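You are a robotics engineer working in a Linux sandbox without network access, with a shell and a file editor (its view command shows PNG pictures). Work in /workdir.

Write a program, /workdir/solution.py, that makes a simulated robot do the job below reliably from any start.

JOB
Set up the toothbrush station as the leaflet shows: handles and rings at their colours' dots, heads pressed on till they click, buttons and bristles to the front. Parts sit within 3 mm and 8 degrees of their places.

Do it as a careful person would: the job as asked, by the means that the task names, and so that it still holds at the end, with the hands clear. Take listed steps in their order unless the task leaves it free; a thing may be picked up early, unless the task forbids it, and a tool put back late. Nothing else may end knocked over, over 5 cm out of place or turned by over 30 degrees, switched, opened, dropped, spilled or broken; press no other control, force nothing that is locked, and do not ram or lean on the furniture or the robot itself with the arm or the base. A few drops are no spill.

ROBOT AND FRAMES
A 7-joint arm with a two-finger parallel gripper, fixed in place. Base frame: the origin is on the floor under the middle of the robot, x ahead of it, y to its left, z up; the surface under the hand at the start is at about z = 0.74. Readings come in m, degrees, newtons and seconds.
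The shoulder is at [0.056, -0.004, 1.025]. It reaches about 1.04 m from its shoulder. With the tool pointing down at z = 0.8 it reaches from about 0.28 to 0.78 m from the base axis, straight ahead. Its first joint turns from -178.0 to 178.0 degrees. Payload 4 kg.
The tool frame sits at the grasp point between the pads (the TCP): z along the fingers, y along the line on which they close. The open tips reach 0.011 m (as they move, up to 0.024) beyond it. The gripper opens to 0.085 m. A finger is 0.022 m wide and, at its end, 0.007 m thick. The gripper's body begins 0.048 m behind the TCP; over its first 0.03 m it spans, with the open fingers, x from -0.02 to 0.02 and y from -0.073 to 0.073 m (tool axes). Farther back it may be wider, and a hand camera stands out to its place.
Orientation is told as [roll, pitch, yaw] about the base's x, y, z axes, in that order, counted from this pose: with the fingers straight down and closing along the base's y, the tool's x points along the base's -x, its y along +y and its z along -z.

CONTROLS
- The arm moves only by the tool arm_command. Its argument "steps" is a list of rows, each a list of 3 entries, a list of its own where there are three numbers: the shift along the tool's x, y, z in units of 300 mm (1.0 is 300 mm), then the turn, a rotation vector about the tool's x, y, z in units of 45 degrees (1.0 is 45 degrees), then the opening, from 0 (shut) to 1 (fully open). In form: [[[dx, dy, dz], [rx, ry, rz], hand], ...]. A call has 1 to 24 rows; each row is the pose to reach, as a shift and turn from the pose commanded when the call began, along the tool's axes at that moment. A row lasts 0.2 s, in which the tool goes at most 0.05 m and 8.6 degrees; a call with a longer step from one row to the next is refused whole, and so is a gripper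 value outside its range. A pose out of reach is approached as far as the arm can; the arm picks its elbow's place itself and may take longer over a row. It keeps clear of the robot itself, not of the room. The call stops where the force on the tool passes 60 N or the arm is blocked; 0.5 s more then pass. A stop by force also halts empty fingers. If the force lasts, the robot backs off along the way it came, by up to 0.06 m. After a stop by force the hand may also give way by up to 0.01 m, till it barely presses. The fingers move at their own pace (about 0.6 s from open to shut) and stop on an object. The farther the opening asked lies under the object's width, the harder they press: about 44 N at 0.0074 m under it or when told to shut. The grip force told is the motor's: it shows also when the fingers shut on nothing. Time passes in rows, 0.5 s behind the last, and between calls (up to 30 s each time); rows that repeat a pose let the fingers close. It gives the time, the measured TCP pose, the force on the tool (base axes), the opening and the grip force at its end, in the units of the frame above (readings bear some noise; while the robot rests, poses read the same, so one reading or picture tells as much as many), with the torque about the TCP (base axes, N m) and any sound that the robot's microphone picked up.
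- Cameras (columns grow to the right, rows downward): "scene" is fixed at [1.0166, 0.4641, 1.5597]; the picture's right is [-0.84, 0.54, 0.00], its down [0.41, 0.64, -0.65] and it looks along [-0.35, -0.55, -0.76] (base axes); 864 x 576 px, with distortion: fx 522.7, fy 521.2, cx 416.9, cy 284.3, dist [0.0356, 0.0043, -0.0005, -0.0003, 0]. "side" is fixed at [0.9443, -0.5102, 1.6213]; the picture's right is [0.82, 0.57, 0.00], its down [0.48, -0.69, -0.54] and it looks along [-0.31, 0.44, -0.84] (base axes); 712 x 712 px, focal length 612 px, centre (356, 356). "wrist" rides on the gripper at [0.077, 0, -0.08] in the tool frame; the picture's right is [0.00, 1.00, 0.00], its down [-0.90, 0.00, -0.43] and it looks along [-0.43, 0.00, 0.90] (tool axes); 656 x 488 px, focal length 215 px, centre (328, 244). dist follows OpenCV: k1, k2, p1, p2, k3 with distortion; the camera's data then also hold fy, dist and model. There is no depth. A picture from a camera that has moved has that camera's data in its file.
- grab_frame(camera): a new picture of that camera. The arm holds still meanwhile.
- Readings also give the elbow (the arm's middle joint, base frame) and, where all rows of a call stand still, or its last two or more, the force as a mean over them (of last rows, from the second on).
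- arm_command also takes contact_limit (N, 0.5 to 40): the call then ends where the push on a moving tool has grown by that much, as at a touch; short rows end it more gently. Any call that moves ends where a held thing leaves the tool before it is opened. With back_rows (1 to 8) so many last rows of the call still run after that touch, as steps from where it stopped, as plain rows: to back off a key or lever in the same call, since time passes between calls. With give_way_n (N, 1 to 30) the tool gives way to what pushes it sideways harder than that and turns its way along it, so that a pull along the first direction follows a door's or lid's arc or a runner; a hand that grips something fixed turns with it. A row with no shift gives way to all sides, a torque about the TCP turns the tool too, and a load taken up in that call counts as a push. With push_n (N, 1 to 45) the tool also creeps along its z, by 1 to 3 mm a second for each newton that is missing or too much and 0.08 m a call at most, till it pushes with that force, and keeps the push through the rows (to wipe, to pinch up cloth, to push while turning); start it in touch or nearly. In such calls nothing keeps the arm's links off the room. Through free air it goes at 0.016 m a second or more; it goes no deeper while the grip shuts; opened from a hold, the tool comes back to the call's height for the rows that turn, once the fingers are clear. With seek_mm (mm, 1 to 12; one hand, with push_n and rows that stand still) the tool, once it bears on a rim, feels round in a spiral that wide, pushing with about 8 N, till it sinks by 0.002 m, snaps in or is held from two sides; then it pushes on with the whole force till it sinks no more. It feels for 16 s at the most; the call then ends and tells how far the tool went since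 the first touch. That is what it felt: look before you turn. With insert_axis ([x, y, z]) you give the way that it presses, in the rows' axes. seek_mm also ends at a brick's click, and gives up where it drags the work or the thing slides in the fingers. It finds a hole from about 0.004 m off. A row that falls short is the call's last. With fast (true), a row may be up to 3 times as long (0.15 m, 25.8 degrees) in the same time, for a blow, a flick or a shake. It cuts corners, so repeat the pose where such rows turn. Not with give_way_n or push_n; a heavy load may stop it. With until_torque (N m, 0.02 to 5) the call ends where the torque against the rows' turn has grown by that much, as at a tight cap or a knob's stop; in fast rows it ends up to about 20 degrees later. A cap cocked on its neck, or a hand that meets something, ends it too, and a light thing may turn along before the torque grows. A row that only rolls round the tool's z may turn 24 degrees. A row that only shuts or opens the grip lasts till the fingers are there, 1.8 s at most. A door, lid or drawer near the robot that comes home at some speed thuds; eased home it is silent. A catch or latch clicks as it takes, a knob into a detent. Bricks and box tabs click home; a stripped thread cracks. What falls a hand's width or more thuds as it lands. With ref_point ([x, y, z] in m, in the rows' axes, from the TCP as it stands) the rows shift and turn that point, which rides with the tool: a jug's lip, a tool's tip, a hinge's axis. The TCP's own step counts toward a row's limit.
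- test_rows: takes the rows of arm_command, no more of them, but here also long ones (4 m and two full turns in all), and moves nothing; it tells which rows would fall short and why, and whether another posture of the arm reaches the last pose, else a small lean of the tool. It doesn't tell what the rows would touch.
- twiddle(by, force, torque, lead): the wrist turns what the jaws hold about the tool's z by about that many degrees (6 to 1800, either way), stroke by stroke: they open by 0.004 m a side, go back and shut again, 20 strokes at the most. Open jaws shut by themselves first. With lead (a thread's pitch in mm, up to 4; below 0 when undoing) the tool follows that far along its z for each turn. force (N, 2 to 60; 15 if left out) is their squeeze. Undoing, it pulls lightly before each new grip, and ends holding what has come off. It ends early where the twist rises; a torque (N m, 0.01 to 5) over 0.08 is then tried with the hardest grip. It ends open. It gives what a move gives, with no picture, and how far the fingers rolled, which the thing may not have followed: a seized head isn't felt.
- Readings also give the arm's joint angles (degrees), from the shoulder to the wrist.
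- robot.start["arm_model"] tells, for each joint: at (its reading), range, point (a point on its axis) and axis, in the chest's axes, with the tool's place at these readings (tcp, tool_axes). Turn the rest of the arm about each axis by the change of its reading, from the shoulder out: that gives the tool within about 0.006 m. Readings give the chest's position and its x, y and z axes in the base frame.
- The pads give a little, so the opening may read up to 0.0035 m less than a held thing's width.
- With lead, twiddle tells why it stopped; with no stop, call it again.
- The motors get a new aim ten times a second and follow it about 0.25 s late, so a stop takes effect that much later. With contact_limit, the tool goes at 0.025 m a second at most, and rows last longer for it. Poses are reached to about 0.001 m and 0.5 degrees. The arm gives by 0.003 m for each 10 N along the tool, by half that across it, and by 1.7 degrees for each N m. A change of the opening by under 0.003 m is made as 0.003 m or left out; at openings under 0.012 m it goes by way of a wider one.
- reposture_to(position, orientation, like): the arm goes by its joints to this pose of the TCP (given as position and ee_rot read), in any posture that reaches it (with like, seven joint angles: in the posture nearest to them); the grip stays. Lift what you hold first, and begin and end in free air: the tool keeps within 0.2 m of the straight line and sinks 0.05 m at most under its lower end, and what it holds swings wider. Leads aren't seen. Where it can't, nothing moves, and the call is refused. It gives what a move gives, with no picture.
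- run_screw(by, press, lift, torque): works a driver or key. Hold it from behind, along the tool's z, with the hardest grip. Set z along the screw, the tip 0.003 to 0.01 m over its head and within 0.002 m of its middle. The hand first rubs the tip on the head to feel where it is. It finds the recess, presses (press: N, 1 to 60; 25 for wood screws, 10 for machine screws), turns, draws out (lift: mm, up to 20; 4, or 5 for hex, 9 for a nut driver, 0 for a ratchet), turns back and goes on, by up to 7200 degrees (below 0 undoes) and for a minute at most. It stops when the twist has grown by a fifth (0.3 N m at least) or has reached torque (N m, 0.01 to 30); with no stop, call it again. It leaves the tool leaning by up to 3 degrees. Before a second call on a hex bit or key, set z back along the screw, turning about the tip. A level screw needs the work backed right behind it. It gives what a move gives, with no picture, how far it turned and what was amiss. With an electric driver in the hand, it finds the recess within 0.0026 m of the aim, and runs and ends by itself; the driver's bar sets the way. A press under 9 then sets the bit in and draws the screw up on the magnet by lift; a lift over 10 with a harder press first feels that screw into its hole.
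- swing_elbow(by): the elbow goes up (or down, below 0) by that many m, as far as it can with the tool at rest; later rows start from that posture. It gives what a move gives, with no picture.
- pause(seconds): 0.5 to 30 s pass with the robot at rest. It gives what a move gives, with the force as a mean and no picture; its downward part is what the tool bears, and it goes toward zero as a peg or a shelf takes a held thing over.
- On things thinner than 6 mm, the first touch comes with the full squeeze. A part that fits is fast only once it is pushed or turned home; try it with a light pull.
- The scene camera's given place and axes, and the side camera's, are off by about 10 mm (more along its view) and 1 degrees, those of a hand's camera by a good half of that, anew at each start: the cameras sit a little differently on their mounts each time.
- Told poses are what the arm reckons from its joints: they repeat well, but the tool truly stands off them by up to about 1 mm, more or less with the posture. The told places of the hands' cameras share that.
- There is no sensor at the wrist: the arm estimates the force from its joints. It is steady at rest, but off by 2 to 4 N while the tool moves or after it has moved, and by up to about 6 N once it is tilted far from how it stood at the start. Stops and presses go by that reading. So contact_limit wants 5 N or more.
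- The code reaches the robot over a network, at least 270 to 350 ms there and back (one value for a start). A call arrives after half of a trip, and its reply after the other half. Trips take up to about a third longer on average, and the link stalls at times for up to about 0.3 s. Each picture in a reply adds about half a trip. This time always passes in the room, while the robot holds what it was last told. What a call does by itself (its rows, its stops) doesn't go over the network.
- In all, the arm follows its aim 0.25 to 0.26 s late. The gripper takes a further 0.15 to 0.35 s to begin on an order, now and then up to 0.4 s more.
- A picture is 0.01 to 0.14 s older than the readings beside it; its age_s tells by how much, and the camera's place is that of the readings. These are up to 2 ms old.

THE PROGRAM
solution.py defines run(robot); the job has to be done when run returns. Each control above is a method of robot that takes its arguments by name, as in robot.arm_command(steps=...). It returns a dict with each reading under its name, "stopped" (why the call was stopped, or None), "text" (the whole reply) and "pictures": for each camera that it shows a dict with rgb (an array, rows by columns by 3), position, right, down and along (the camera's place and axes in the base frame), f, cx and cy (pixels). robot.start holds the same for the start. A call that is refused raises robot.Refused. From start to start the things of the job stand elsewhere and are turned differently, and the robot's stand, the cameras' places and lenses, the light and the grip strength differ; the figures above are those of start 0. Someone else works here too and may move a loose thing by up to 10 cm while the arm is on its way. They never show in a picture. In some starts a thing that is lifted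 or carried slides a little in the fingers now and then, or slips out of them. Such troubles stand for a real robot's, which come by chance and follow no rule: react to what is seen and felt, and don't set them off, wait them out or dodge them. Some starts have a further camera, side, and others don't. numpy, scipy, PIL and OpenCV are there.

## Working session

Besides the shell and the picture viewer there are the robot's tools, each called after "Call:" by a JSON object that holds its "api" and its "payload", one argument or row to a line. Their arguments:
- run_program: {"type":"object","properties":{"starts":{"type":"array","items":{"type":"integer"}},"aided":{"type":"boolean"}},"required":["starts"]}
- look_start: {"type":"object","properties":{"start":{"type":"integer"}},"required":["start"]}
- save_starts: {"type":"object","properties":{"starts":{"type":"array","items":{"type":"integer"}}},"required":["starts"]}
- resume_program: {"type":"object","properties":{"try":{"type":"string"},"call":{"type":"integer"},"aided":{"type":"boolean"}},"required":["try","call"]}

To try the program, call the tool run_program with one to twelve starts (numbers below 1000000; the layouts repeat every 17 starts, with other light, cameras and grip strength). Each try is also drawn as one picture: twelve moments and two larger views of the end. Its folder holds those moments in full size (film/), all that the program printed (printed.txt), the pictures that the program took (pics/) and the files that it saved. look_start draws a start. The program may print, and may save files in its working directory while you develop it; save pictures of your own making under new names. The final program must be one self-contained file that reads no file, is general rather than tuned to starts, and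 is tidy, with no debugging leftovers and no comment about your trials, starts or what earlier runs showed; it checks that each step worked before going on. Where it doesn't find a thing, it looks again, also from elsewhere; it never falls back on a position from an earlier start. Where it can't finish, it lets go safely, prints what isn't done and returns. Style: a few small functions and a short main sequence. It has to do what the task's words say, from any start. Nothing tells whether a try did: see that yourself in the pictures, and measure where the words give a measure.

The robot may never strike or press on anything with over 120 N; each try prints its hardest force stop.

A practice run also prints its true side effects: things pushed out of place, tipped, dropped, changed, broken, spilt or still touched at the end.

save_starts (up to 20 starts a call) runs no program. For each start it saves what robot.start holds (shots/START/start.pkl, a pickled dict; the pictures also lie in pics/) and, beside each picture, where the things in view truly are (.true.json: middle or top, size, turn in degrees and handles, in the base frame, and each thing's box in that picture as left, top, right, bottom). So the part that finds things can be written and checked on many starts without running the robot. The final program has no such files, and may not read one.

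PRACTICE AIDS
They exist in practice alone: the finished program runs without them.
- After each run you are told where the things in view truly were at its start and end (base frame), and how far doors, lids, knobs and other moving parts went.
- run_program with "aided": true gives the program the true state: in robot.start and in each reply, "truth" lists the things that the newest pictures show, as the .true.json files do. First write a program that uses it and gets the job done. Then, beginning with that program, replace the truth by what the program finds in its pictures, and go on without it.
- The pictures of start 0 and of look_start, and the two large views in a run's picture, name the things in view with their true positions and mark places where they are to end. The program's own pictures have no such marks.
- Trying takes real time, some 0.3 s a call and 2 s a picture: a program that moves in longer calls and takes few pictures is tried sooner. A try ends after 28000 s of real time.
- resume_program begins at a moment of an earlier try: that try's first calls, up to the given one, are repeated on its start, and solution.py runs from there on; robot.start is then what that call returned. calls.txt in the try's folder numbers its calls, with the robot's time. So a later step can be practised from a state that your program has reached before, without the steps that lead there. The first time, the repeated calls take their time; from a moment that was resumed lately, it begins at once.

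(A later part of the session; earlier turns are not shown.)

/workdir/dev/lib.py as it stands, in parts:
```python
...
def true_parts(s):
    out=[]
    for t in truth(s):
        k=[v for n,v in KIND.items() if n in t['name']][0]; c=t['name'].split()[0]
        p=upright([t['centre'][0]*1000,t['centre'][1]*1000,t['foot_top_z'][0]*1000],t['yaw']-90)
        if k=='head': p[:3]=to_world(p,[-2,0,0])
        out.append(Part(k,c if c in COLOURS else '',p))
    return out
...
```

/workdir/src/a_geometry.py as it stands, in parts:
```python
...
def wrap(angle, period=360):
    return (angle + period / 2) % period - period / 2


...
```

```bash
cd /workdir && cat src/a_geometry.py src/b_parts.py src/c_hand.py
```

```text
"""Sets up the toothbrush station: cups, handles, rings, heads, then timer and tube.

Lengths are in mm and angles in degrees. A pose is [x, y, z, roll, pitch, yaw] in the base frame.
A part's frame stands on the middle of its foot, with z up and x to its front. The hand's frame
sits at the TCP, with z back along the fingers and x toward the wrist camera.
"""
from collections import Counter
from dataclasses import dataclass, replace
from functools import lru_cache, reduce
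from itertools import permutations, product

import cv2
import numpy as np
from scipy.ndimage import gaussian_filter1d
from scipy.optimize import linear_sum_assignment
from scipy.spatial.transform import Rotation


class Trouble(Exception):
    """A step that did not work."""


# ---------------------------------------------------------------- geometry

def matrix(pose):
    result = np.eye(4)
    result[:3, :3] = Rotation.from_euler("xyz", pose[3:], degrees=True).as_matrix()
    result[:3, 3] = pose[:3]
    return result


def pose_of(transform, near_yaw=0.0):
    angles = Rotation.from_matrix(transform[:3, :3]).as_euler("xyz", degrees=True)
    angles[2] = near_yaw + wrap(angles[2] - near_yaw)
    return np.r_[transform[:3, 3], angles]


def chain(*poses):
    """The last pose, given in the frame of the one before it, and so on, in the first one's frame."""
    return pose_of(reduce(np.matmul, map(matrix, poses)), sum(pose[5] for pose in poses))


def inverse(pose):
    return pose_of(np.linalg.inv(matrix(pose)), -pose[5])


def to_world(pose, points):
    transform = matrix(pose)
    return np.asarray(points, float) @ transform[:3, :3].T + transform[:3, 3]


def to_local(pose, points):
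    transform = matrix(pose)
    return (np.asarray(points, float) - transform[:3, 3]) @ transform[:3, :3]


def wrap(angle, period=360):
    return (angle + period / 2) % period - period / 2


def upright(point, yaw=0.0):
    return np.r_[point, 0.0, 0.0, yaw]


def spin(yaw):
    return upright([0, 0, 0], yaw)


def lean(pose):
    """The angle between a pose's z and the vertical."""
    return np.degrees(np.arccos(np.clip(matrix(pose)[2, 2], -1, 1)))


def raised(pose, height):
    return pose + [0, 0, height, 0, 0, 0]


def apart(a, b):
    return float(np.hypot(a[0] - b[0], a[1] - b[1]))


def unit(vectors):
    return vectors / (np.linalg.norm(vectors, axis=-1, keepdims=True) + 1e-9)


def box_gap(points, frame, low, high):
    """The distance from each point to a box that is given in the frame."""
    local = to_local(frame, points)
    return np.linalg.norm(local - np.clip(local, low, high), axis=-1)


def ramp(values, low, high):
    return np.clip((values - low) / (high - low), 0, 1)


def circle(centre, radius, count=32, plane=(0, 1)):
    """Points and tangents of a circle, as rows of six."""
    angles = np.linspace(0, 2 * np.pi, count, endpoint=False)
    rows = np.zeros((count, 6))
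    rows[:, plane] = radius * np.c_[np.cos(angles), np.sin(angles)]
    rows[:, np.add(plane, 3)] = np.c_[-np.sin(angles), np.cos(angles)]
    rows[:, :3] += centre
    return rows


def line(start, end, count=12):
    """Points and tangents of a straight edge, as rows of six."""
    points = np.linspace(start, end, count + 2)[1:-1]
    return np.c_[points, np.tile(unit(np.subtract(end, start)), (count, 1))]


# ---------------------------------------------------------------- the station and its parts

COLOURS = ("teal", "pink", "blue", "yellow")
TABLE_HEIGHT, BASE_HEIGHT, TRAY_HEIGHT, HOLE_DEPTH = 740.0, 28.0, 8.0, 22.0
# In the base's frame: on its top, in the middle of the row of holes, with x to the front.
SLOTS, DOT_AHEAD = (-84.0, -28.0, 28.0, 84.0), 31.0
FRONT_HOLES = {"timer": (61.0, 56.0, 13.0), "tube": (61.0, -56.0, 14.0)}
BASE_BOX = (-33, -115, -BASE_HEIGHT), (87, 115, 0)
# The room that the leaflet may take up: it stands behind the base and leans back.
LEAFLET_FRAME, LEAFLET_BOX = np.array([-88, 0, -BASE_HEIGHT, 0, -30, 0]), ((-40, -255, 0), (0, 255, 315))


def stem(*heights, radius=2.0, ahead=0.0):
    return np.vstack([circle((ahead, 0, height), radius, 8)[:, :3] for height in heights])


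@dataclass(eq=False)
class Shape:
    """What a kind of part looks like and how it is held."""
    profile: tuple  # (height, radius) from foot to top
    rims: tuple  # (height, radius, side): visible circles, on a face that looks up (1), down (-1) or on the wall (0)
    marks: tuple  # (colour map, wanted, points); the map "own" stands for the part's colour
    width: float = 0.0  # between the pads
    grips: tuple = ()  # heights for the fingertips, the best first
    turns: tuple = (0,)  # directions of the hand's x from the part's front
    period: float = 0.0  # turns after which it looks the same; 0 if it is round
    lift: float = 12.0  # rise that frees it from its holder

    @property
    def height(self):
        return self.profile[-1][0]


SHAPES = {
    "cup": Shape(((0, 18.6), (36, 18.6)), ((0, 18.2, -1), (36, 18.7, 1), (35, 14.9, 1)),
                 (("ridge", True, circle((0, 0, 36), 16.5, 16)[:, :3]), ("ridge", False, stem(36, radius=9)),
                  ("pale", True, stem(18, radius=12))), width=36.3, grips=(23.5,)),
    "handle": Shape(((0, 14), (105, 13.9), (120, 12.8), (135.4, 10.5), (135.5, 5), (143, 5), (143.1, 2), (162, 2)),
                    ((135.4, 10.5, 1), (143, 5, 1)),
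                    (("own", True, stem(24, radius=8)), ("own", True, stem(112, radius=8)),
                     ("own", False, stem(136, radius=24))), width=26.4, grips=(96,),
                    turns=tuple(range(-35, 36, 7)), period=360, lift=18),
    "ring": Shape(((0, 10), (8, 10)), ((0, 10, -1), (8, 10, 1), (7.6, 5.8, 1)),
                  (("own", True, stem(4, 8, radius=7.5)), ("own", False, stem(4, radius=15)),
                   ("own", False, stem(8, radius=1))), width=20.5, grips=(1.2,)),
    "head": Shape(((0, 7), (18, 7.2), (45, 3.4), (60, 3), (60.1, 7), (73, 7)), ((0, 6.7, -1),),
                  (("bristles", True, stem(66, radius=3, ahead=8)), ("pale", True, stem(8, 24)),
                   ("bristles", False, stem(8, 24)), ("pale", True, stem(68, ahead=-2))),
                  width=13.3, grips=(4, 7), turns=tuple(range(-120, 121, 8)), period=360, lift=24),
    "timer": Shape(((0, 12.3), (84, 12.3)), ((0, 12, -1), (84, 12.3, 1), (73, 12.3, 0), (12, 12.3, 0)),
                   (("orange", True, stem(80, radius=9)), ("orange", True, stem(4, 80, radius=11)),
                    ("orange", False, stem(84, radius=18))), width=24.5, grips=(66, 58), lift=18),
    "tube": Shape(((0, 12.8), (18, 13.4), (53, 13.4), (127, 1)), ((0, 12.4, -1), (37, 13.4, 0), (53, 13.4, 0)),
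                  (("green", True, stem(8, radius=11)), ("green", True, stem(44, radius=11)),
                   ("pale", True, stem(80, 112))), width=4, grips=(112,), turns=(90,), period=180, lift=18),
    "peg": Shape(((0, 4), (6, 4)), ((6, 4, 1),),
                 (("bump", True, stem(6)), ("bump", False, stem(6, radius=8)))),
}
BRISTLE_FRAME = np.array([0, 0, 66.5, 0, 90, 0])
BRISTLE_DISC = ((-4, 5.8), (0, 6.6), (11.6, 6)), ((-4, 5.5, -1), (4.2, 6.2, 0), (11.6, 5.7, 1))
CRIMP = 21.0


@dataclass(eq=False)
class Part:
    kind: str
    colour: str
    pose: np.ndarray
    seat: np.ndarray = None  # where it belongs, once it has been put there

    @property
    def shape(self):
        return SHAPES[self.kind]

    def __str__(self):
        return f"{self.colour} {self.kind}".strip()


def turned_outline(profile, rims, eye, top=np.inf):
    """The edges of a body of revolution, as seen from the eye, up to the given height."""
    levels, sizes = np.transpose(profile)
    heights = np.linspace(levels[0], min(levels[-1], top), 8 + int(np.ptp(levels) / 4))[1:-1]
    radii = np.interp(heights, levels, sizes)
    slopes = (np.interp(heights + 0.01, levels, sizes) - radii) / 0.01
    cosines = (radii + slopes * (eye[2] - heights)) / np.hypot(*eye[:2])
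    rows = []
    for side in (1, -1):
        angles = np.arctan2(eye[1], eye[0]) + side * np.arccos(np.clip(cosines, -1, 1))
        across = np.c_[np.cos(angles), np.sin(angles)]
        rows.append(np.c_[radii[:, None] * across, heights, slopes[:, None] * across, 0 * heights + 1][abs(cosines) < 0.9])
    for height, radius, side in rims:
        rim = circle((0, 0, height), radius, 16 + int(radius))
        on_wall = radius > np.interp(height, levels, sizes) - 0.5
        rows.append(rim[((eye[2] - height) * side > 0) | (on_wall & (rim[:, :2] @ eye[:2] > radius ** 2))])
    return np.vstack(rows)


def part_outline(kind, eye):
    """A part's visible edges in its own frame, as rows of points and tangents."""
    shape = SHAPES[kind]
    rows = [turned_outline(shape.profile, shape.rims, eye, {"head": 56, "tube": 53}.get(kind, np.inf))]
    if kind == "handle" and eye[0] > 0.5 * np.hypot(*eye[:2]):
        rows += [line((13.5, y, 47), (13.5, y, 102)) for y in (-5.5, 5.5)] + [circle((15.1, 0, 94.8), 3.7, 12, (1, 2))]
    if kind == "head":
        disc = turned_outline(*BRISTLE_DISC, to_local(BRISTLE_FRAME, eye))
        rows.append(np.c_[to_world(BRISTLE_FRAME, disc[:, :3]), disc[:, 3:] @ matrix(BRISTLE_FRAME)[:3, :3].T])
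    if kind == "tube":
        rows.append(line((-np.sign(eye[0]), -CRIMP, 127.5), (-np.sign(eye[0]), CRIMP, 127.5), 20))
        rows += [line((0, y * 0.8, 80), (0, y, 121)) for y in (-CRIMP, CRIMP) if abs(eye[0]) > abs(eye[1])]
    return np.vstack(rows)


# ---------------------------------------------------------------- the hand and the arm

FULL_OPENING, TAKING_PLAY, PUTTING_PLAY = 85.0, 13.0, 9.0
TOOL_TO_HAND = np.diag([1.0, -1.0, -1.0])
CAMERA_PLACE = np.array([77.0, 0.0, 80.0])
CAMERA_AXES = Rotation.from_euler("y", 25.5, degrees=True).as_matrix() @ [[0, -1, 0], [-1, 0, 0], [0, 0, -1]]
UPPER_ARM, FOREARM, HAND_LENGTH = 421.0, 314.0, 309.5
WRIST_REACH, WRIST_BEND = 712.0, (12.0, 108.0)
SHOULDER = np.array([60.0, 0.0, 1025.0])


def finger_pivot(opening):
    """Where a finger hinges on its inner link: (y, z) in the hand's frame."""
    out = opening / 2 + 7.5
    return np.array([out, 77.1 - np.sqrt(57.5 ** 2 - (out - 13.2) ** 2)])


def tip_height(opening):
    return finger_pivot(opening)[1] - 44.2


@lru_cache(None)
def hand_balls(opening):
    """The hand as balls (x, y, z, radius) in its own frame."""
    pivot = finger_pivot(opening)
    crank = np.arcsin(37 / 57.5) - np.arcsin((pivot[0] - 13.2) / 57.5) - 0.13
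    knuckle = np.array([30.6 + 31.8 * np.cos(crank), 83.1 - 31.8 * np.sin(crank)])
    bars = [(pivot - [3.8, 41], pivot - [3.8, 10], 3.8, 12), (pivot + [3, -29], pivot + [3, 0], 4, 12),
            (pivot + [3, -10], pivot + [18, 6.5], 6, 14), (pivot + [18, 6.5], knuckle, 6, 14),
            (pivot, (13.2, 77.1), 6, 20)]
    balls = [(x, side * y, z, radius) for start, end, radius, half in bars for side in (1, -1)
             for y, z in np.linspace(start, end, 2 + int(apart(start, end) / 7.5))
             for x in np.linspace(radius - half, half - radius, half // 4)]
    balls += [(x, y, 60 + abs(y) / 3, 12) for x in (-8, 8) for y in (-24, -8, 8, 24)]
    balls += [(0, y, 80, 21) for y in (-25, 0, 25)] + [(0, 0, z, 40) for z in (108, 135)]
    balls += [(0, 0, z, 47) for z in range(175, 320, 35)] + [(58, y, 152, 21) for y in (-30, 0, 30)]
    balls += [(-42, y, z, 12) for y in (-7, 7) for z in (84, 98, 112)] + [(84, 0, 93, 20), (58, 0, 112, 12)]
    return np.array(balls)


def fits_in_hand(points, opening):
    """Whether points, given in the hand's frame, stay clear of the palm and the fingers' inner links."""
    x, y, z = np.abs(points[:, 0]), np.abs(points[:, 1]), points[:, 2]
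    out, height = finger_pivot(opening)
    room = np.interp(z, (height, 77.1), (out, 13.2)) - 6
    return not np.any((x < 21) & (z > 46.5) | (x < 20) & (z > height - 6) & (y > room) | (x < 42) & (z > 68))


def wrist_of(pose):
    return to_world(pose, [0, 0, HAND_LENGTH]) - SHOULDER


def outward(point):
    return np.degrees(np.arctan2(point[1] - SHOULDER[1], point[0] - SHOULDER[0]))


def reachable(pose):
    """Whether the arm gets there with its elbow up and room left in its joints."""
    wrist = wrist_of(pose)
    span = np.linalg.norm(wrist)
    if span > WRIST_REACH + 0.1 or abs(pose[5] - outward(pose)) > 140:
        return False
    along = (span ** 2 + UPPER_ARM ** 2 - FOREARM ** 2) / (2 * span)
    up = unit(np.array([0, 0, 1]) - wrist * wrist[2] / span ** 2)
    elbow = wrist / span * along + up * np.sqrt(max(UPPER_ARM ** 2 - along ** 2, 0))
    bend = np.degrees(np.arccos(np.clip(unit(elbow - wrist) @ matrix(pose)[:3, 2], -1, 1)))
    return WRIST_BEND[0] < bend < WRIST_BEND[1]


def drawn_in(pose):
    """The pose, moved level toward the shoulder as far as the arm's length demands."""
    wrist = wrist_of(pose)
    excess = max(np.hypot(*wrist[:2]) - np.sqrt(WRIST_REACH ** 2 - wrist[2] ** 2), 0)
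    return pose - np.r_[unit(wrist[:2]) * excess, 0, 0, 0, 0]


def between(start, end, step=45.0, turn=7.5):
    """Evenly spaced poses after start, up to end."""
    change = end - start
    count = max(np.linalg.norm(change[:3]) / step, np.abs(change[3:]).sum() / turn, 1)
    return list(np.linspace(start, end, int(np.ceil(count)) + 1)[1:])


class Arm:
    """Moves the hand through poses, and keeps the last readings."""

    def __init__(self, robot):
        self.robot, self.opening = robot, robot.start["grip_width"] * 1000
        near_yaw = outward(np.multiply(robot.start["position"], 1000)) + robot.start["joint angles"][6]
        self.aim = upright([0, 0, 0], near_yaw)
        self.read(robot.start)
        self.aim = self.pose

    def read(self, reply):
        roll, pitch, yaw = reply["ee_rot"]
        yaw = self.aim[5] + wrap(yaw - 180 - self.aim[5])
        self.pose = np.r_[np.multiply(reply["position"], 1000), -roll, -pitch, yaw]
        self.width, self.reply = reply["grip_width"] * 1000, reply

    def follow(self, poses, **options):
        """Runs the poses as rows; returns why the arm stopped short, or None."""
        for first in range(0, len(poses), 22):
            part, rows = poses[first:first + 22], []
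            for pose in part:
                step = np.linalg.inv(matrix(self.aim)) @ matrix(pose)
                turn = Rotation.from_matrix(step[:3, :3]).as_rotvec(degrees=True)
                rows.append([(TOOL_TO_HAND @ step[:3, 3] / 300).tolist(), (TOOL_TO_HAND @ turn / 45).tolist(),
                             float(np.clip(self.opening / FULL_OPENING, 0, 1))])
            reply = self.robot.arm_command(steps=rows, **options)
            self.aim = part[-1]
            self.read(reply)
            error = np.abs(self.pose - self.aim)
            if reply["stopped"] or "push_n" in options or error[:3].max() > 3 or error[3:].max() > 1.5:
                self.aim = self.pose
                return reply["stopped"]
        return None

    def move(self, pose, step=45.0, **options):
        return self.follow(between(self.aim, pose, step) + [pose] * 2, **options)

    def align(self, pose):
        """Goes to a nearby pose, making up for how far the arm stands off its aim."""
        for attempt in range(4):
            if attempt and apart(pose, self.pose) < 0.3:
                return
            self.move(self.aim + np.r_[pose[:3] - self.pose[:3], pose[3:] - self.aim[3:]], 12)

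    def lower(self, height, step, limit=7):
        """Goes straight down to the height; returns whether it touched something on the way."""
        return bool(self.follow(between(self.aim, raised(self.aim, height - self.pose[2]), step), contact_limit=limit))

    def rise(self, height, step=25.0):
        self.follow([drawn_in(pose) for pose in between(self.aim, raised(self.aim, height), step)])

    def press(self, force):
        """Pushes straight down; returns whether something clicked."""
        down = TOOL_TO_HAND @ -matrix(self.aim)[2, :3]
        self.follow([self.aim] * 10, push_n=force, insert_axis=down.tolist())
        return any(sound in str(self.reply.get("heard")) for sound in ("snap", "click"))

    def grip(self, opening):
        self.opening = min(opening, FULL_OPENING)
        self.follow([self.aim])

    def unfold(self, pose):
        """Goes by the joints to the pose, into the posture with the elbow up."""
        self.aim = pose
        self.read(self.robot.reposture_to(position=(pose[:3] / 1000).tolist(),
                                          orientation=[0.0, 0.0, float(wrap(pose[5] + 180))],
                                          like=[float(outward(pose)), 25, 0, 65, 0, 90, 0]))
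        self.aim = self.pose
```

```bash
cd /workdir && cat src/d_view.py src/e_base.py
```

```text
# ---------------------------------------------------------------- pictures

class View:
    """A white-balanced picture with its camera's pose. Give hand and opening for the wrist camera."""

    def __init__(self, picture, hand=None, opening=None, mount=np.zeros(6)):
        self.image = balanced(picture["rgb"])
        self.focal = np.array([picture["f"], picture.get("fy", picture["f"])])
        self.centre = np.array([picture["cx"], picture["cy"]])
        self.lens = np.r_[picture.get("dist", []), np.zeros(5)][:5]
        self.told = np.eye(4)
        self.told[:3, :3] = Rotation.from_matrix(np.c_[picture["right"], picture["down"], picture["along"]]).as_matrix()
        self.told[:3, 3] = np.multiply(picture["position"], 1000)
        self.hand, self.opening, self.maps = None, opening, {}
        if hand is not None:
            self.told[:3, :3] = self.told[:3, :3] @ CAMERA_AXES.T
            self.told[:3, 3] = hand[:3]
            self.hand = pose_of(self.told, hand[5])
        self.set_mount(mount)

    def set_mount(self, mount):
        """Mount is how far the wrist camera truly sits from its nominal place on the hand."""
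        self.camera = self.told.copy()
        if self.hand is not None:
            self.camera = self.told @ matrix(mount + np.r_[CAMERA_PLACE, 0, 0, 0])
            self.camera[:3, :3] = self.camera[:3, :3] @ CAMERA_AXES
        self.eye, self.mount = self.camera[:3, 3], mount

    def project(self, points):
        local = (points - self.eye) @ self.camera[:3, :3]
        flat = local[..., :2] / np.maximum(local[..., 2:], 1.0)
        if self.lens.any():
            k1, k2, p1, p2, k3 = self.lens
            r2, cross = np.minimum((flat ** 2).sum(-1, keepdims=True), 4), flat[..., :1] * flat[..., 1:]
            flat = (flat * (1 + r2 * (k1 + r2 * (k2 + r2 * k3))) + 2 * cross * [p1, p2]
                    + (r2 + 2 * flat ** 2) * [p2, p1])
        return flat * self.focal + self.centre

    def map(self, name):
        """How well each pixel fits a colour or a feature, from 0 to 1."""
        if name not in self.maps:
            self.maps[name] = (self.open_pixels() if name == "open" else colour_map(self.image, name)).astype("f4")
        return self.maps[name]

    def open_pixels(self):
        """The pixels that the hand does not cover."""
        rows, columns = self.image.shape[:2]
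        if self.hand is None:
            return np.ones((rows, columns))
        pixels = np.stack(np.meshgrid(np.arange(1.5, columns, 4), np.arange(1.5, rows, 4)), -1)
        rays = unit(np.dstack([(pixels - self.centre) / self.focal, np.ones(pixels.shape[:2])]))
        balls = hand_balls(round(self.opening))
        balls = balls[(balls[:, 2] < 120) & (balls[:, 0] < 50)]
        centres = (to_world(self.hand, balls[:, :3]) - self.eye) @ self.camera[:3, :3]
        along = rays.astype("f4") @ centres.T.astype("f4")
        hit = (along > 0) & ((centres ** 2).sum(1) - along ** 2 < (balls[:, 3] + 1) ** 2)
        return cv2.resize(1 - hit.any(-1).astype("f4"), (columns, rows))

    def sample(self, name, points):
        return pick_pixels(self.map(name), self.project(points))


def pick_pixels(image, pixels, how=cv2.INTER_LINEAR):
    grid = np.clip(pixels, -50, 5000).astype("f4").reshape(-1, pixels.shape[-2], 2)
    return cv2.remap(image, grid, None, how).reshape(pixels.shape[:-1] + image.shape[2:])


def balanced(rgb):
    """The picture scaled so that its light grey surfaces come out neutral and equally bright."""
    image = cv2.GaussianBlur(np.asarray(rgb, "f4") / 255, (0, 0), 0.6)
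    pixels = image[::4, ::4].reshape(-1, 3)
    high = pixels.max(1)
    grey = pixels[(high > 0.6 * np.percentile(high, 95)) & (high - pixels.min(1) < 0.24 * high)]
    return image * (0.7 / np.median(grey, 0)).astype("f4") if len(grey) > 50 else image


HUES = {"teal": (173, 18, 0.20), "pink": (339, 26, 0.13), "blue": (226, 16, 0.18), "yellow": (51, 12, 0.33),
        "orange": (24, 12, 0.55), "green": (132, 24, 0.15), "bristles": (212, 14, 0.17)}


def colour_map(image, name):
    hue, saturation, value = cv2.split(cv2.cvtColor(image, cv2.COLOR_RGB2HSV))
    if name in HUES:
        middle, spread, least = HUES[name]
        return (ramp(np.abs(wrap(hue - middle)), spread + 3, spread - 3)
                * ramp(saturation, least - 0.04, least + 0.04) * ramp(value, 0.12, 0.2))
    if name == "edges":
        slopes = [cv2.Sobel(np.sqrt(image), -1, *order) for order in ((1, 0), (0, 1))]
        return ramp(np.sqrt(np.square(slopes).sum((0, 3))), 0.05, 0.4)
    pale = ramp(saturation, 0.26, 0.16) * ramp(value, 0.2, 0.3)
    light = np.log(image.min(2) + 0.03)
    if name == "bump":
        return ramp(cv2.morphologyEx(light, cv2.MORPH_TOPHAT, np.ones((15, 15))), 0.08, 0.25)
    if name == "ridge":
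        return pale * ramp(cv2.morphologyEx(light, cv2.MORPH_TOPHAT, np.ones((13, 13))), 0.08, 0.25)
    return pale


def edge_offsets(view, pixels, normals, reach):
    """How far along each normal the clearest nearby edge lies, and whether there is one."""
    steps = np.arange(-reach - 2, reach + 2.01, 0.25)
    strip = pick_pixels(view.image, pixels[:, None] + normals[:, None] * steps[:, None], cv2.INTER_CUBIC)
    slope = np.linalg.norm(gaussian_filter1d(strip, 2.5, axis=1, order=1), axis=2)[:, 6:-6]
    before, middle, after, steps = slope[:, :-2], slope[:, 1:-1], slope[:, 2:], steps[7:-7]
    merit = np.sqrt(middle) * ((middle >= before) & (middle > after)) * np.exp(-0.5 * (steps / reach) ** 2)
    best = np.arange(len(pixels)), merit.argmax(1)
    shift = 0.125 * (after - before)[best] / np.maximum((2 * middle - before - after)[best], 1e-9)
    clear = (merit[best] > 0) & (middle[best] > 0.004)
    return np.where(clear, steps[best[1]] + shift, 0), clear


def fit_edges(views, values, free, outline, project, reaches):
    """Adjusts the free values until the outline lies on the pictures' edges.

    outline(values, view) gives points and tangents; project(values, view, points) gives their pixels.
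    Returns the values and the share of the visible outline that found its edge.
    """
    values, share = np.array(values, float), 0.0
    for reach in reaches:
        slopes, gaps, shown = [], [], 0
        for view in views:
            rows = outline(values, view)
            pixels = project(values, view, rows[:, :3])
            tangents = unit(project(values, view, rows[:, :3] + 0.05 * rows[:, 3:]) - pixels)
            normals = tangents[:, ::-1] * [1, -1]
            offsets, clear = edge_offsets(view, pixels, normals, reach)
            visible = pick_pixels(view.map("open"), pixels) > 0.9
            moved = [project(values + 0.01 * np.eye(len(values))[k], view, rows[:, :3]) for k in free]
            slopes.append((((np.array(moved) - pixels) * normals).sum(-1).T / 0.01)[clear & visible])
            gaps.append(offsets[clear & visible])
            shown += visible.sum()
        slopes, gaps, step = np.vstack(slopes), np.concatenate(gaps), np.zeros(len(free))
        if len(gaps) < 12:
            return values, 0.0
        for scale in np.geomspace(reach, max(reach / 5, 0.3), 8):
            weighted = slopes.T / (1 + ((gaps - slopes @ step) / scale) ** 2) ** 2
            step = np.linalg.solve(weighted @ slopes + 0.05 * np.eye(len(free)), weighted @ gaps)
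        values[list(free)] += step
        share = (np.abs(gaps - slopes @ step) < 0.8).sum() / max(shown, 1)
    return values, share


class Sweep:
    """Lays the views over a level grid, to find where a thing's marks all fit."""

    def __init__(self, views, frame, ahead, across, spacing=2.0):
        x, y = np.meshgrid(np.arange(*ahead, spacing), np.arange(*across, spacing), indexing="ij")
        self.views, self.frame, self.spacing, self.layers = views, frame, spacing, {}
        self.grid = to_world(frame, np.dstack([x, y, 0 * x])).astype("f4")
        self.trust = [1 / (1 + (np.linalg.norm(self.grid - view.eye, axis=2)
                                / (view.eye[2] - frame[2])) ** 8).astype("f4") for view in views]

    def layer(self, name, height):
        if (name, height) not in self.layers:
            fits, seen = 0.0, 1e-4
            for view, trust in zip(self.views, self.trust):
                pixels = view.project(self.grid + np.float32([0, 0, height]))
                weight = trust * pick_pixels(view.map("open"), pixels)
                fits, seen = fits + weight * pick_pixels(view.map(name), pixels), seen + weight
            self.layers[name, height] = fits / seen
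        return self.layers[name, height]

    def score(self, marks, stance):
        """How well each grid point fits a thing that has this pose relative to it."""
        score = 1.0
        for name, wanted, points in marks:
            share = np.mean([np.roll(self.layer(name, 4 * round(z / 4)),
                                     (-round(x / self.spacing), -round(y / self.spacing)), (0, 1))
                             for x, y, z in to_world(stance, points)], 0)
            score = score * (share if wanted else 1 - share)
        return score

    def peaks(self, marks, stances, least, gap):
        """The best-fitting poses, at least gap apart, as (score, pose)."""
        tops, found = [], []
        for stance in stances:
            score = self.score(marks, stance)
            top = (score >= cv2.dilate(score, np.ones((5, 5)))) & (score > least)
            pose = chain(spin(self.frame[5]), stance)
            tops += [(value, pose + np.r_[point, 0, 0, 0]) for value, point in zip(score[top], self.grid[top])]
        for value, pose in sorted(tops, key=lambda top: -top[0]):
            if all(apart(pose, other) > gap for _, other in found):
                found.append((value, pose))
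        return found


# ---------------------------------------------------------------- finding the base

def base_outline(values=None, view=None):
    holes = [circle((0, y, 0), 19) for y in SLOTS] + [circle((DOT_AHEAD, y, 0), 7, 20) for y in SLOTS]
    return np.vstack(holes + [circle((x, y, 0), radius) for x, y, radius in FRONT_HOLES.values()])


def read_dots(views, pose, scale=1.0):
    """The colour of each slot's dot, and how well the third best of them fits."""
    spots = to_world(pose, [circle((DOT_AHEAD, y * scale, 0), 2.5, 8)[:, :3] for y in SLOTS])
    scores = np.mean([[view.sample(colour, spots).mean(1) for colour in COLOURS] for view in views], 0).T
    slots, colours = linear_sum_assignment(-scores)
    return [COLOURS[index] for index in colours], np.sort(scores[slots, colours])[1]


def base_likeness(view, pose, scale):
    """How well the view shows a row of dots on grey, with a dark hole behind each."""
    def brightness(x, y):
        spots = to_world(pose, circle((x, y * scale, 0), 12)[:, :3])
        return np.mean(pick_pixels(view.image, view.project(spots))) + 1e-3

    grey = view.sample("pale", to_world(pose, line((DOT_AHEAD + 13, -100, 0), (DOT_AHEAD + 13, 100, 0))[:, :3])).mean()
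    holes = np.mean([ramp(brightness(0, y) / brightness(DOT_AHEAD, y), 1.0, 0.8) for y in SLOTS])
    return read_dots([view], pose, scale)[1] * grey * holes


def find_base(view, height):
    """The base's rough pose, or None."""
    sweep = Sweep([view], upright([0, 0, height]), (-100, 1000), (-900, 900), 2.5)
    dots = [(colour, pose[:3]) for colour in COLOURS for _, pose in sweep.peaks(
        [(colour, True, stem(0, radius=3)), (colour, False, stem(0, radius=15))], [np.zeros(6)], 0.5, 15)[:8]]
    best, best_score = None, 0.45
    for (first, start), (last, end) in permutations(dots, 2):
        for low, high in ((SLOTS[0], SLOTS[3]), (SLOTS[0], SLOTS[2]), (SLOTS[1], SLOTS[3])):
            scale = apart(start, end) / (high - low)
            if first != last and 0.85 < scale < 1.15:
                yaw = np.degrees(np.arctan2(start[0] - end[0], end[1] - start[1]))
                pose = upright(to_world(upright(start, yaw), [-DOT_AHEAD, -low * scale, 0]), yaw)
                score = base_likeness(view, pose, scale)
                if score > best_score:
                    best, best_score = pose, score
    return best


def fit_base(views, base, free, reaches):
    """Fits the wrist camera's mount (values 0 to 5) and the base's pose (6 to 11) to views of the base."""
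    def project(values, view, points):
        view.set_mount(values[:6])
        return view.project(to_world(values[6:], points))

    values, share = fit_edges(views, np.r_[views[0].mount, base], free, base_outline, project, reaches)
    for view in views:
        view.set_mount(values[:6])
    return values[6:], share
```

```bash
cd /workdir && cat src/f_find.py src/g_plan.py; cat dev/main_survey.py dev/t_plan.py dev/lib.py
```

```text
# ---------------------------------------------------------------- finding the parts

def fit_part(views, part, free=(0, 1), reaches=(4, 2.5, 1.5, 1.5), frame=None):
    """Fits a part's pose to the edges in the views. Also returns the share of its edges found.

    Values 0 to 5 shift and turn the part in the frame; value 6 spins it about its own axis.
    """
    frame = upright(part.pose[:3]) if frame is None else frame
    outer, inner = matrix(frame), np.linalg.inv(matrix(frame)) @ matrix(part.pose)

    def placed(values):
        return outer @ matrix(values[:6]) @ inner @ matrix(spin(values[6]))

    def outline(values, view):
        return part_outline(part.kind, (np.linalg.inv(placed(values)) @ np.r_[view.eye, 1])[:3])

    def project(values, view, points):
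        transform = placed(values)
        return view.project(points @ transform[:3, :3].T + transform[:3, 3])

    free = [index for index in free if index < 6 or part.shape.period]
    values, share = fit_edges(views, np.zeros(7), free, outline, project, reaches)
    return replace(part, pose=pose_of(placed(values), part.pose[5])), share


def outline_map(view, part, name):
    return view.sample(name, to_world(part.pose, part_outline(part.kind, to_local(part.pose, view.eye))[:, :3]))


def shows(view, part):
    return outline_map(view, part, "open").mean() > 0.75


def refine(views, part):
    """Settles a part's place, and its turn from wherever that may be."""
    def edges(turned):
        return sum(outline_map(view, turned, "edges").sum() for view in views)

    part, share = fit_part(views, part)
    if not part.shape.period or share < 0.3:
        return part, share
    turns = [replace(part, pose=chain(part.pose, spin(turn))) for turn in np.arange(0, part.shape.period, 6)]
    return max((fit_part(views, turned, (0, 1, 6)) for turned in sorted(turns, key=edges)[-3:]), key=lambda fit: fit[1])


def candidates(sweep, kind, colour, allowed):
    """The standing parts of one kind whose marks and edges fit, the best first."""
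    marks = [(colour if name == "own" else name, wanted, points) for name, wanted, points in SHAPES[kind].marks]
    levels = (-BASE_HEIGHT, TRAY_HEIGHT - BASE_HEIGHT)
    stances = [upright([0, 0, level], turn) for level in levels for turn in (range(0, 360, 45) if kind == "head" else [0])]
    tops, found = [top for top in sweep.peaks(marks, stances, 0.02, 12) if allowed(top[1])][:10], []
    for score, pose in tops:
        shown = [view for view in sweep.views if shows(view, Part(kind, colour, pose))]
        near = sorted(shown, key=lambda view: apart(view.eye, pose))[:4]
        if near and score > 0.25 * tops[0][0]:
            fits = [refine(near, Part(kind, colour, np.r_[pose[:2], sweep.frame[2] + level, pose[3:]])) for level in levels]
            part, share = max(fits, key=lambda fit: fit[1])
            if share > 0.6 and all(apart(part.pose, other.pose) > 12 for _, other in found):
                found.append((share * score ** 0.3, part))
    return [part for _, part in sorted(found, key=lambda entry: -entry[0])]


def find_parts(views, base, wanted):
    """The loose parts, at most as many of each (kind, colour) as wanted, and the pegs beside loose rings."""
    def off_base(pose):
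        return box_gap(np.r_[pose[:2], base[2] - 1], base, *BASE_BOX) > 0

    def beside_ring(pose):
        return 12 < min(apart(pose, part.pose) for part in found if part.kind == "ring") < 34

    sweep, found = Sweep(views, base, (-180, 320), (-600, 600)), []
    for (kind, colour), count in wanted.items():
        found += candidates(sweep, kind, colour, off_base)[:count]
    if any(part.kind == "ring" for part in found):
        found += candidates(sweep, "peg", "", beside_ring)
    return found


# ---------------------------------------------------------------- keeping clear, and choosing grips

def part_balls(part):
    """A part as discs (x, y, z, radius) across its axis."""
    levels, sizes = np.transpose(part.shape.profile)
    heights = np.unique(np.r_[np.arange(0, levels[-1], 12), levels])
    spots = [(0, 0, height, np.interp(height, levels, sizes)) for height in heights]
    if part.kind == "head":
        spots.append((5.5, 0, levels[-1], 6.3))
    if part.kind == "tube":
        spots += [(0, side * (CRIMP - radius), height, radius) for _, _, height, radius in spots[-4:]
                  for side in (-1, -0.5, 0.5, 1)]
    spots = np.array(spots)
    return np.c_[to_world(part.pose, spots[:, :3]), spots[:, 3]]


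def carried(poses, balls):
    """Balls given in the hand's frame, at each of the hand's poses."""
    return np.array([np.c_[to_world(pose, balls[:, :3]), balls[:, 3]] for pose in poses])


def gaps_to_parts(balls, parts):
    """The least gap between each set of balls and the parts, counting all the room below a part as taken."""
    gaps = np.full(len(balls), np.inf)
    for part in parts:
        columns = part_balls(part)
        columns[:, 2] += columns[:, 3] * np.sin(np.radians(lean(part.pose)))
        spread = np.linalg.norm(columns[:, :2] - part.pose[:2], axis=1).max()
        near = np.linalg.norm(balls[..., :2] - part.pose[:2], axis=-1) - balls[..., 3] < spread + 50
        chosen = balls[near][:, None]
        aside = np.linalg.norm(chosen[..., :2] - columns[:, :2], axis=-1) - columns[:, 3]
        gap = np.hypot(np.maximum(aside, 0), np.maximum(chosen[..., 2] - columns[:, 2], 0)) - chosen[..., 3]
        np.minimum.at(gaps, np.nonzero(near)[0], gap.min(1))
    return gaps


def clearances(balls, base, parts, over_base=False):
    """The least gap between each set of balls and the parts, the leaflet and, unless over it, the base."""
    boxes = [(chain(base, LEAFLET_FRAME), *LEAFLET_BOX)] + ([] if over_base else [(base, *BASE_BOX)])
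    gaps = [(box_gap(balls[..., :3], *box) - balls[..., 3]).min(1) for box in boxes]
    return np.min(gaps + [gaps_to_parts(balls, parts)], 0)


def grip_pose(part, height, pitch, yaw):
    """The hand's pose on a standing part, with the lowest corner of the fingertips at that height on it."""
    shift = np.clip(pitch / 3, -6, 6)
    point = to_world(part.pose, [0, 0, height + (11 - abs(shift)) * abs(np.sin(np.radians(pitch)))])
    turned = np.array([0, 0, 0, 0, pitch, yaw])
    return turned + np.r_[point - to_world(turned, [shift, 0, tip_height(part.shape.width)]), 0, 0, 0]


def best_pose(poses, opening, base, others, over_base):
    """The cheapest of the hand's poses that is in reach and clear, as (cost, pose)."""
    poses = [pose for pose in poses if reachable(pose) and reachable(raised(pose, 60))
             and reachable(drawn_in(raised(pose, 170)))]
    if not poses:
        return np.inf, None
    gaps = clearances(carried(poses, hand_balls(round(opening))), base, others, over_base)
    costs = [0.12 * max(8 - gap, 0) ** 2 + 0.012 * abs(pose[5] - outward(pose))
             + 0.04 * apart(pose, drawn_in(raised(pose, 170))) if gap > 1 else np.inf for pose, gap in zip(poses, gaps)]
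    return min(costs), poses[np.argmin(costs)]


def plan_grip(part, seat, base, others):
    """The hand's poses for taking the part and for setting it on its seat, as (cost, take, put)."""
    shape, best = part.shape, (np.inf, None, None)
    skin = to_world(part.pose, np.vstack([part_outline(part.kind, eye) for eye in circle((0, 0, 200), 300, 5)[:, :3]])[:, :3])
    repeats = np.arange(0, 360, shape.period or 10)
    for pitch, height, turn in product(sorted(range(-40, 41, 5), key=abs), shape.grips, shape.turns):
        cost = 0.1 * abs(pitch) + 0.015 * abs(turn - np.median(shape.turns)) + shape.grips.index(height)
        if cost >= best[0]:
            continue
        hand = grip_pose(part, height, pitch, part.pose[5] + turn)
        if not fits_in_hand(to_local(hand, skin), shape.width):
            continue
        choices = []
        for thing, play, over_base in ((part, TAKING_PLAY, False), (replace(part, pose=seat), PUTTING_PLAY, True)):
            yaws = outward(thing.pose) + wrap(thing.pose[5] + turn + repeats - outward(thing.pose))
            choices.append(best_pose([grip_pose(thing, height, pitch, yaw) for yaw in yaws], shape.width + play,
                                     base, others, over_base))
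        cost += choices[0][0] + choices[1][0]
        if cost < best[0]:
            best = cost, choices[0][1], choices[1][1]
    return best


def route(start, goal, balls, base, parts):
    """Three legs of poses: up, across as low as is clear, and down."""
    for height in np.arange(max(start[2], goal[2]), 1250, 15):
        corners = [start] + [np.r_[pose[:2], height, pose[3:]] for pose in (start, goal)] + [goal]
        across = [drawn_in(pose) for pose in [corners[1]] + between(corners[1], corners[2], 20)]
        if clearances(carried(across, balls), base, parts).min() > 14:
            return [[drawn_in(pose) for pose in between(*leg, 38)] for leg in zip(corners, corners[1:])
                    if np.abs(leg[0] - leg[1]).max() > 0.5]
    raise Trouble("no clear way")


def look(arm, pose, mount=np.zeros(6)):
    arm.move(pose)
    return View(arm.robot.grab_frame(camera="wrist")["pictures"]["wrist"], arm.pose, arm.width, mount)

def at(base, x, y, z, pitch=0.0, yaw=0.0):
    return drawn_in(np.r_[to_world(base, [x, y, z]), 0, pitch, base[5] + yaw])

def run(robot):
    arm = Arm(robot)
    base = find_base(View(robot.start["pictures"]["scene"]), TABLE_HEIGHT + BASE_HEIGHT)
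    arm.move(drawn_in(np.r_[arm.aim[:2], 1190, arm.aim[3:]]))
    arm.unfold(at(base, 0, 0, 400))
    views = [look(arm, at(base, 20, 0, 190))]
    base = find_base(views[0], base[2])
    for spot in [(0, 0, 190, 15, 80), (0, 0, 190, 0, 30), (0, 0, 190, 15, -80), (0, 0, 190, 0, -30), (10, 0, 100, 0, 0), (40, 0, 110, -18, 0), (20, 0, 120, 22, 0)]:
        views.append(look(arm, at(base, *spot)))
    mount, base, share = calibrate(views, base)
    print('calib', mount.round(2), base.round(2), share)
    arm.move(at(base, 20, 0, 200))
    for y, x in [(-150, 130), (-260, 130), (-400, 130), (-400, 10), (-260, 10), (0, 60), (150, 130), (260, 130), (400, 130), (400, 10), (260, 10)]:
        look(arm, at(base, x, y, 200), mount)
from lib import *
import time
for f in sys.argv[1:]:
    base,ps=pickle.load(open(f'layout{f}.pkl','rb')); loose=[Part(*p) for p in ps]; placed=[]; t=time.time(); out=[]
    steps=[(k,c if k in('handle','ring') else '',chain(base,upright([0,y,h-22]))) for k,h in (('cup',0),('handle',4),('ring',139),('head',147)) for y,c in zip(SLOTS,COLOURS)]+[(k,'',chain(base,upright([x,y,-22]))) for k,(x,y,r) in FRONT_HOLES.items()]
    for k,c,seat in steps:
        plans=[(plan_grip(p,seat,base,[q for q in loose+placed if q is not p and not(q in placed and apart(q.pose,seat)<5)]),p) for p in loose if (p.kind,p.colour)==(k,c)]
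        (cost,take,put),p=min(plans,key=lambda x:x[0][0])
        loose.remove(p)
        if take is None: out.append(f'{k} NONE'); continue
        g1=clearances(carried([take],hand_balls(round(p.shape.width+TAKING_PLAY))),base,loose+placed)[0]; g2=clearances(carried([put],hand_balls(round(p.shape.width+PUTTING_PLAY))),base,[q for q in placed if apart(q.pose,seat)>5],True)[0]
        if k=='head' or cost>3: out.append(f'{k[:2]} c{cost:.1f} p{take[4]:.0f} z{take[2]:.0f} y{take[5]:.0f}>{put[5]:.0f} g{g1:.0f}/{g2:.0f}')
        placed.append(replace(p,pose=seat))
    print(f,round(time.time()-t,1),' | '.join(out))
import glob,sys,os,pickle,json
exec(compile(''.join(open(f).read() for f in sorted(glob.glob('/workdir/src/[a-y]_*.py'))),'SRC','exec'))
def truth(s):
    seen={}
    for f in glob.glob(f'/workdir/shots/{s%17}/pics/*.true.json'):
        for t in json.load(open(f))['things']: seen[(t['name'],tuple(t['centre']))]=t
    return list(seen.values())
def calls(run):
    log=pickle.load(open(f'{run}/log.pkl','rb'))
    pics={c:sorted(glob.glob(f'{run}/pics/*_{c}.png')) for c in ('scene','side','wrist')}
    n={c:0 for c in pics}
    for name,kw,rep in log:
        for c,p in (rep.get('pictures') or {}).items():
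            if n[c]<len(pics[c]): p['file']=pics[c][n[c]]
            n[c]+=1
    return log
def rgb(p):
    p=dict(p); p['rgb']=cv2.imread(p['file'])[:,:,::-1].copy(); return p
def wrist_views(run,mount=np.zeros(6),only=None):
    out=[];last=None
    for name,kw,rep in calls(run):
        if 'position' in rep: last=rep
        if name=='grab_frame' and 'wrist' in rep['pictures']:
            if only is not None and len(out) not in only: out.append(None); continue
            r,p,y=last['ee_rot']; hand=np.r_[np.multiply(last['position'],1000),-r,-p,wrap(y-180)]
            out.append(View(rgb(rep['pictures']['wrist']),hand,last['grip_width']*1000,mount))
    return out
np.set_printoptions(suppress=True,linewidth=200)
def calibrated(run,n=8,only=None):
    views=wrist_views(run,only=only)
    base=find_base(views[0],768)
    base,share=fit_base(views[:n],base,(0,1,2,3,4,5,6,7,8,11),(12,12,8,5,3,2,1.5,1.5)); mount=views[0].mount
    for v in views:
        if v: v.set_mount(mount)
    return views,mount,base,share
KIND={'drip cup':'cup','brush handle':'handle','marker ring':'ring','brush head':'head','sand timer':'timer','toothpaste tube':'tube'}
def true_parts(s):
    out=[]
    for t in truth(s):
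        k=[v for n,v in KIND.items() if n in t['name']][0]; c=t['name'].split()[0]
        p=upright([t['centre'][0]*1000,t['centre'][1]*1000,t['foot_top_z'][0]*1000],t['yaw']-90)
        if k=='head': p[:3]=to_world(p,[-2,0,0])
        out.append(Part(k,c if c in COLOURS else '',p))
    return out
def draw(view,kind,pose,half=60,scale=4):
    rows=part_outline(kind,to_local(pose,view.eye)); px=view.project(to_world(pose,rows[:,:3]))
    c=((px.min(0)+px.max(0))/2).round().astype(int)
    im=cv2.copyMakeBorder((np.clip(view.image,0,1)*255).astype('u1')[:,:,::-1],400,400,400,400,0)
    im=cv2.resize(im[c[1]-half+400:c[1]+half+400,c[0]-half+400:c[0]+half+400],None,fx=scale,fy=scale,interpolation=cv2.INTER_CUBIC)
    vis=pick_pixels(view.map('open'),px)>0.9
    for p,v in zip(px,vis): cv2.circle(im,tuple((((p-c+half+0.5)*scale-0.5)*16).round().astype(int).tolist()),20,(0,0,255) if v else (255,255,0),-1,cv2.LINE_AA,4)
    return im
def sheet(ims,cols,out):
    while len(ims)%cols: ims.append(ims[0]*0)
    cv2.imwrite(out,np.vstack([np.hstack(ims[i:i+cols]) for i in range(0,len(ims),cols)]))
```

View /workdir/start0/pics/000_scene.png

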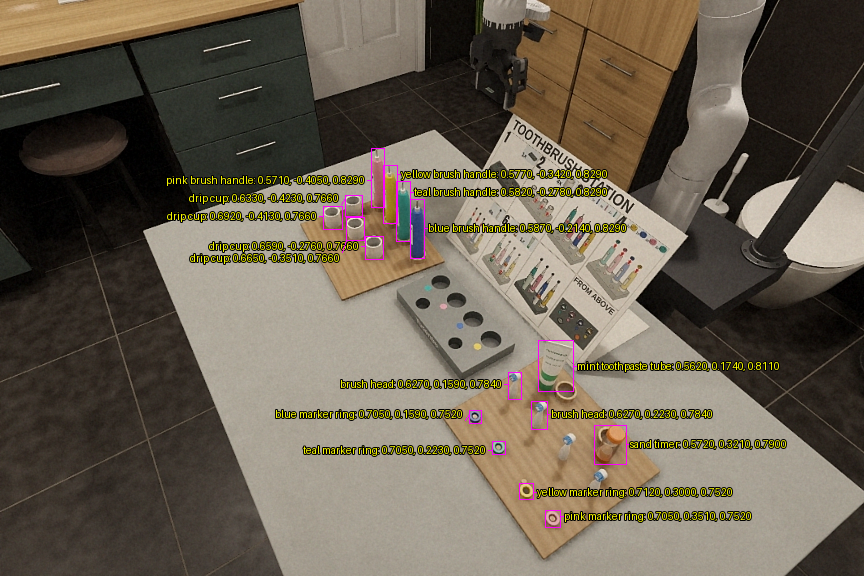

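```bash
cd /workdir/dev && python3 t_plan.py 0 12 5 3 7 9 14; python3 - <<'E'
from lib import *
for s in range(17):
    ps=true_parts(s)
    print(s,' '.join(f"{p.kind[:2]}{p.colour[:1]}({p.pose[0]:.0f},{p.pose[1]:.0f},{p.pose[2]:.0f},{wrap(p.pose[5]):.0f})" for p in sorted(ps,key=lambda p:p.kind) if p.kind in('head','tube','timer','handle')))
E
```

```text
0 8.4 he c2.3 p-10 z778 y-7>-8 g6/27 | he c4.6 p-15 z779 y-7>-8 g7/3 | he c4.6 p-15 z779 y-8>-8 g7/3 | he c7.0 p35 z779 y87>88 g6/37
12 9.4 he c1.6 p-10 z778 y-36>-37 g7/28 | he c7.8 p-15 z782 y-53>-53 g3/4 | head NONE | head NONE
5 7.5 he c1.6 p-10 z778 y10>8 g7/28 | he c4.2 p-25 z779 y-8>-8 g5/12 | he c4.5 p-15 z779 y-10>-8 g9/3 | head NONE
3 8.1 he c1.9 p-15 z778 y11>8 g9/28 | he c3.6 p-25 z779 y3>0 g6/6 | he c7.0 p-15 z781 y-5>-8 g4/4 | head NONE
7 9.3 cu c6.0 p-5 z795 y-30>40 g2/8 | he c2.1 p-10 z778 y-11>-8 g6/27 | he c4.7 p-15 z778 y-11>-8 g7/3 | he c7.2 p-20 z782 y-15>-8 g3/7 | he c11.5 p-35 z778 y-90>-88 g2/37
9 8.0 he c2.0 p-15 z778 y7>8 g8/28 | he c3.0 p-20 z779 y-9>-8 g13/7 | he c7.8 p-10 z781 y-9>-8 g8/2 | head NONE
14 7.6 he c1.9 p-15 z779 y8>8 g8/28 | he c2.8 p-20 z779 y-8>-8 g12/7 | he c5.1 p-15 z782 y-7>-8 g9/4 | head NONE
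0 hat(582,-278,748,-5) hap(571,-405,748,-5) hab(587,-214,748,-5) hay(577,-342,748,-5) he(625,159,748,0) he(625,223,748,0) ti(572,321,748,44) tu(562,174,748,38)
1 hat(510,-283,748,0) hap(510,-411,748,0) hab(510,-219,748,0) hay(510,-347,748,0) he(575,159,748,0) he(575,223,748,0) ti(535,286,748,17) tu(471,276,748,-63)
2 hat(564,-273,748,1) hap(566,-401,748,1) hab(562,-209,748,1) hay(565,-337,748,1) he(625,159,748,0) he(625,223,748,0) ti(571,324,748,121) tu(585,252,748,178)
3 hat(569,-240,748,4) hap(577,-368,748,4) hab(565,-177,748,4) hay(573,-304,748,4) he(642,207,748,3) he(638,270,748,3) ti(572,310,748,85) tu(575,387,748,165)
4 hat(514,-185,748,1) hap(517,-313,748,1) hab(513,-121,748,1) hay(516,-249,748,1) he(575,259,748,0) he(575,323,748,0) ti(470,324,748,18) tu(530,307,748,-129)
5 hat(510,-333,748,0) hap(510,-461,748,0) hab(510,-269,748,0) hay(510,-397,748,0) he(575,109,748,0) he(575,173,748,0) ti(489,188,748,-143) tu(530,313,748,133)
6 hat(560,-333,748,0) hap(560,-461,748,0) hab(560,-269,748,0) hay(560,-397,748,0) he(625,109,748,0) he(625,173,748,0) ti(536,104,748,153) tu(549,196,748,116)
7 hat(581,-277,748,4) hap(589,-405,748,4) hab(577,-213,748,4) hay(585,-341,748,4) he(628,154,748,-3) he(631,218,748,-3) ti(553,153,748,-156) tu(568,237,748,39)
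8 hat(560,-283,748,0) hap(560,-411,748,0) hab(560,-219,748,0) hay(560,-347,748,0) he(637,155,748,0) he(637,219,748,0) ti(532,326,748,-102) tu(583,354,748,-101)
9 hat(510,-133,748,0) hap(510,-261,748,0) hab(510,-69,748,0) hay(510,-197,748,0) he(575,309,748,0) he(575,373,748,0) ti(495,455,748,0) tu(509,409,748,-113)
10 hat(560,-283,748,0) hap(560,-411,748,0) hab(560,-219,748,0) hay(560,-347,748,0) he(628,172,748,-1) he(630,236,748,-1) ti(565,351,748,-168) tu(573,247,748,-155)
11 hat(547,-322,748,0) hap(546,-450,748,0) hab(547,-258,748,0) hay(546,-386,748,0) he(580,97,748,-1) he(580,161,748,-1) ti(524,220,748,49) tu(521,167,748,-6)
12 hat(267,-525,748,-45) hap(176,-616,748,-45) hab(312,-480,748,-45) hay(222,-571,748,-45) he(626,-259,748,-45) he(671,-214,748,-45) ti(722,-112,748,118) tu(638,-140,748,-140)
13 hat(529,-325,748,-2) hap(524,-453,748,-2) hab(531,-261,748,-2) hay(526,-389,748,-2) he(582,118,748,0) he(582,182,748,0) ti(506,107,748,-2) tu(502,165,748,0)
14 hat(560,-233,748,0) hap(560,-361,748,0) hab(560,-169,748,0) hay(560,-297,748,0) he(625,209,748,0) he(625,273,748,0) ti(545,355,748,0) tu(562,292,748,30)
15 hat(585,-320,748,-9) hap(564,-446,748,-9) hab(595,-257,748,-9) hay(575,-383,748,-9) he(641,108,748,2) he(638,171,748,2) ti(576,220,748,70) tu(588,107,748,-63)
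16 hat(560,-233,748,0) hap(560,-361,748,0) hab(560,-169,748,0) hay(560,-297,748,0) he(630,196,748,0) he(630,260,748,0) ti(583,354,748,-81) tu(529,322,748,83)
```

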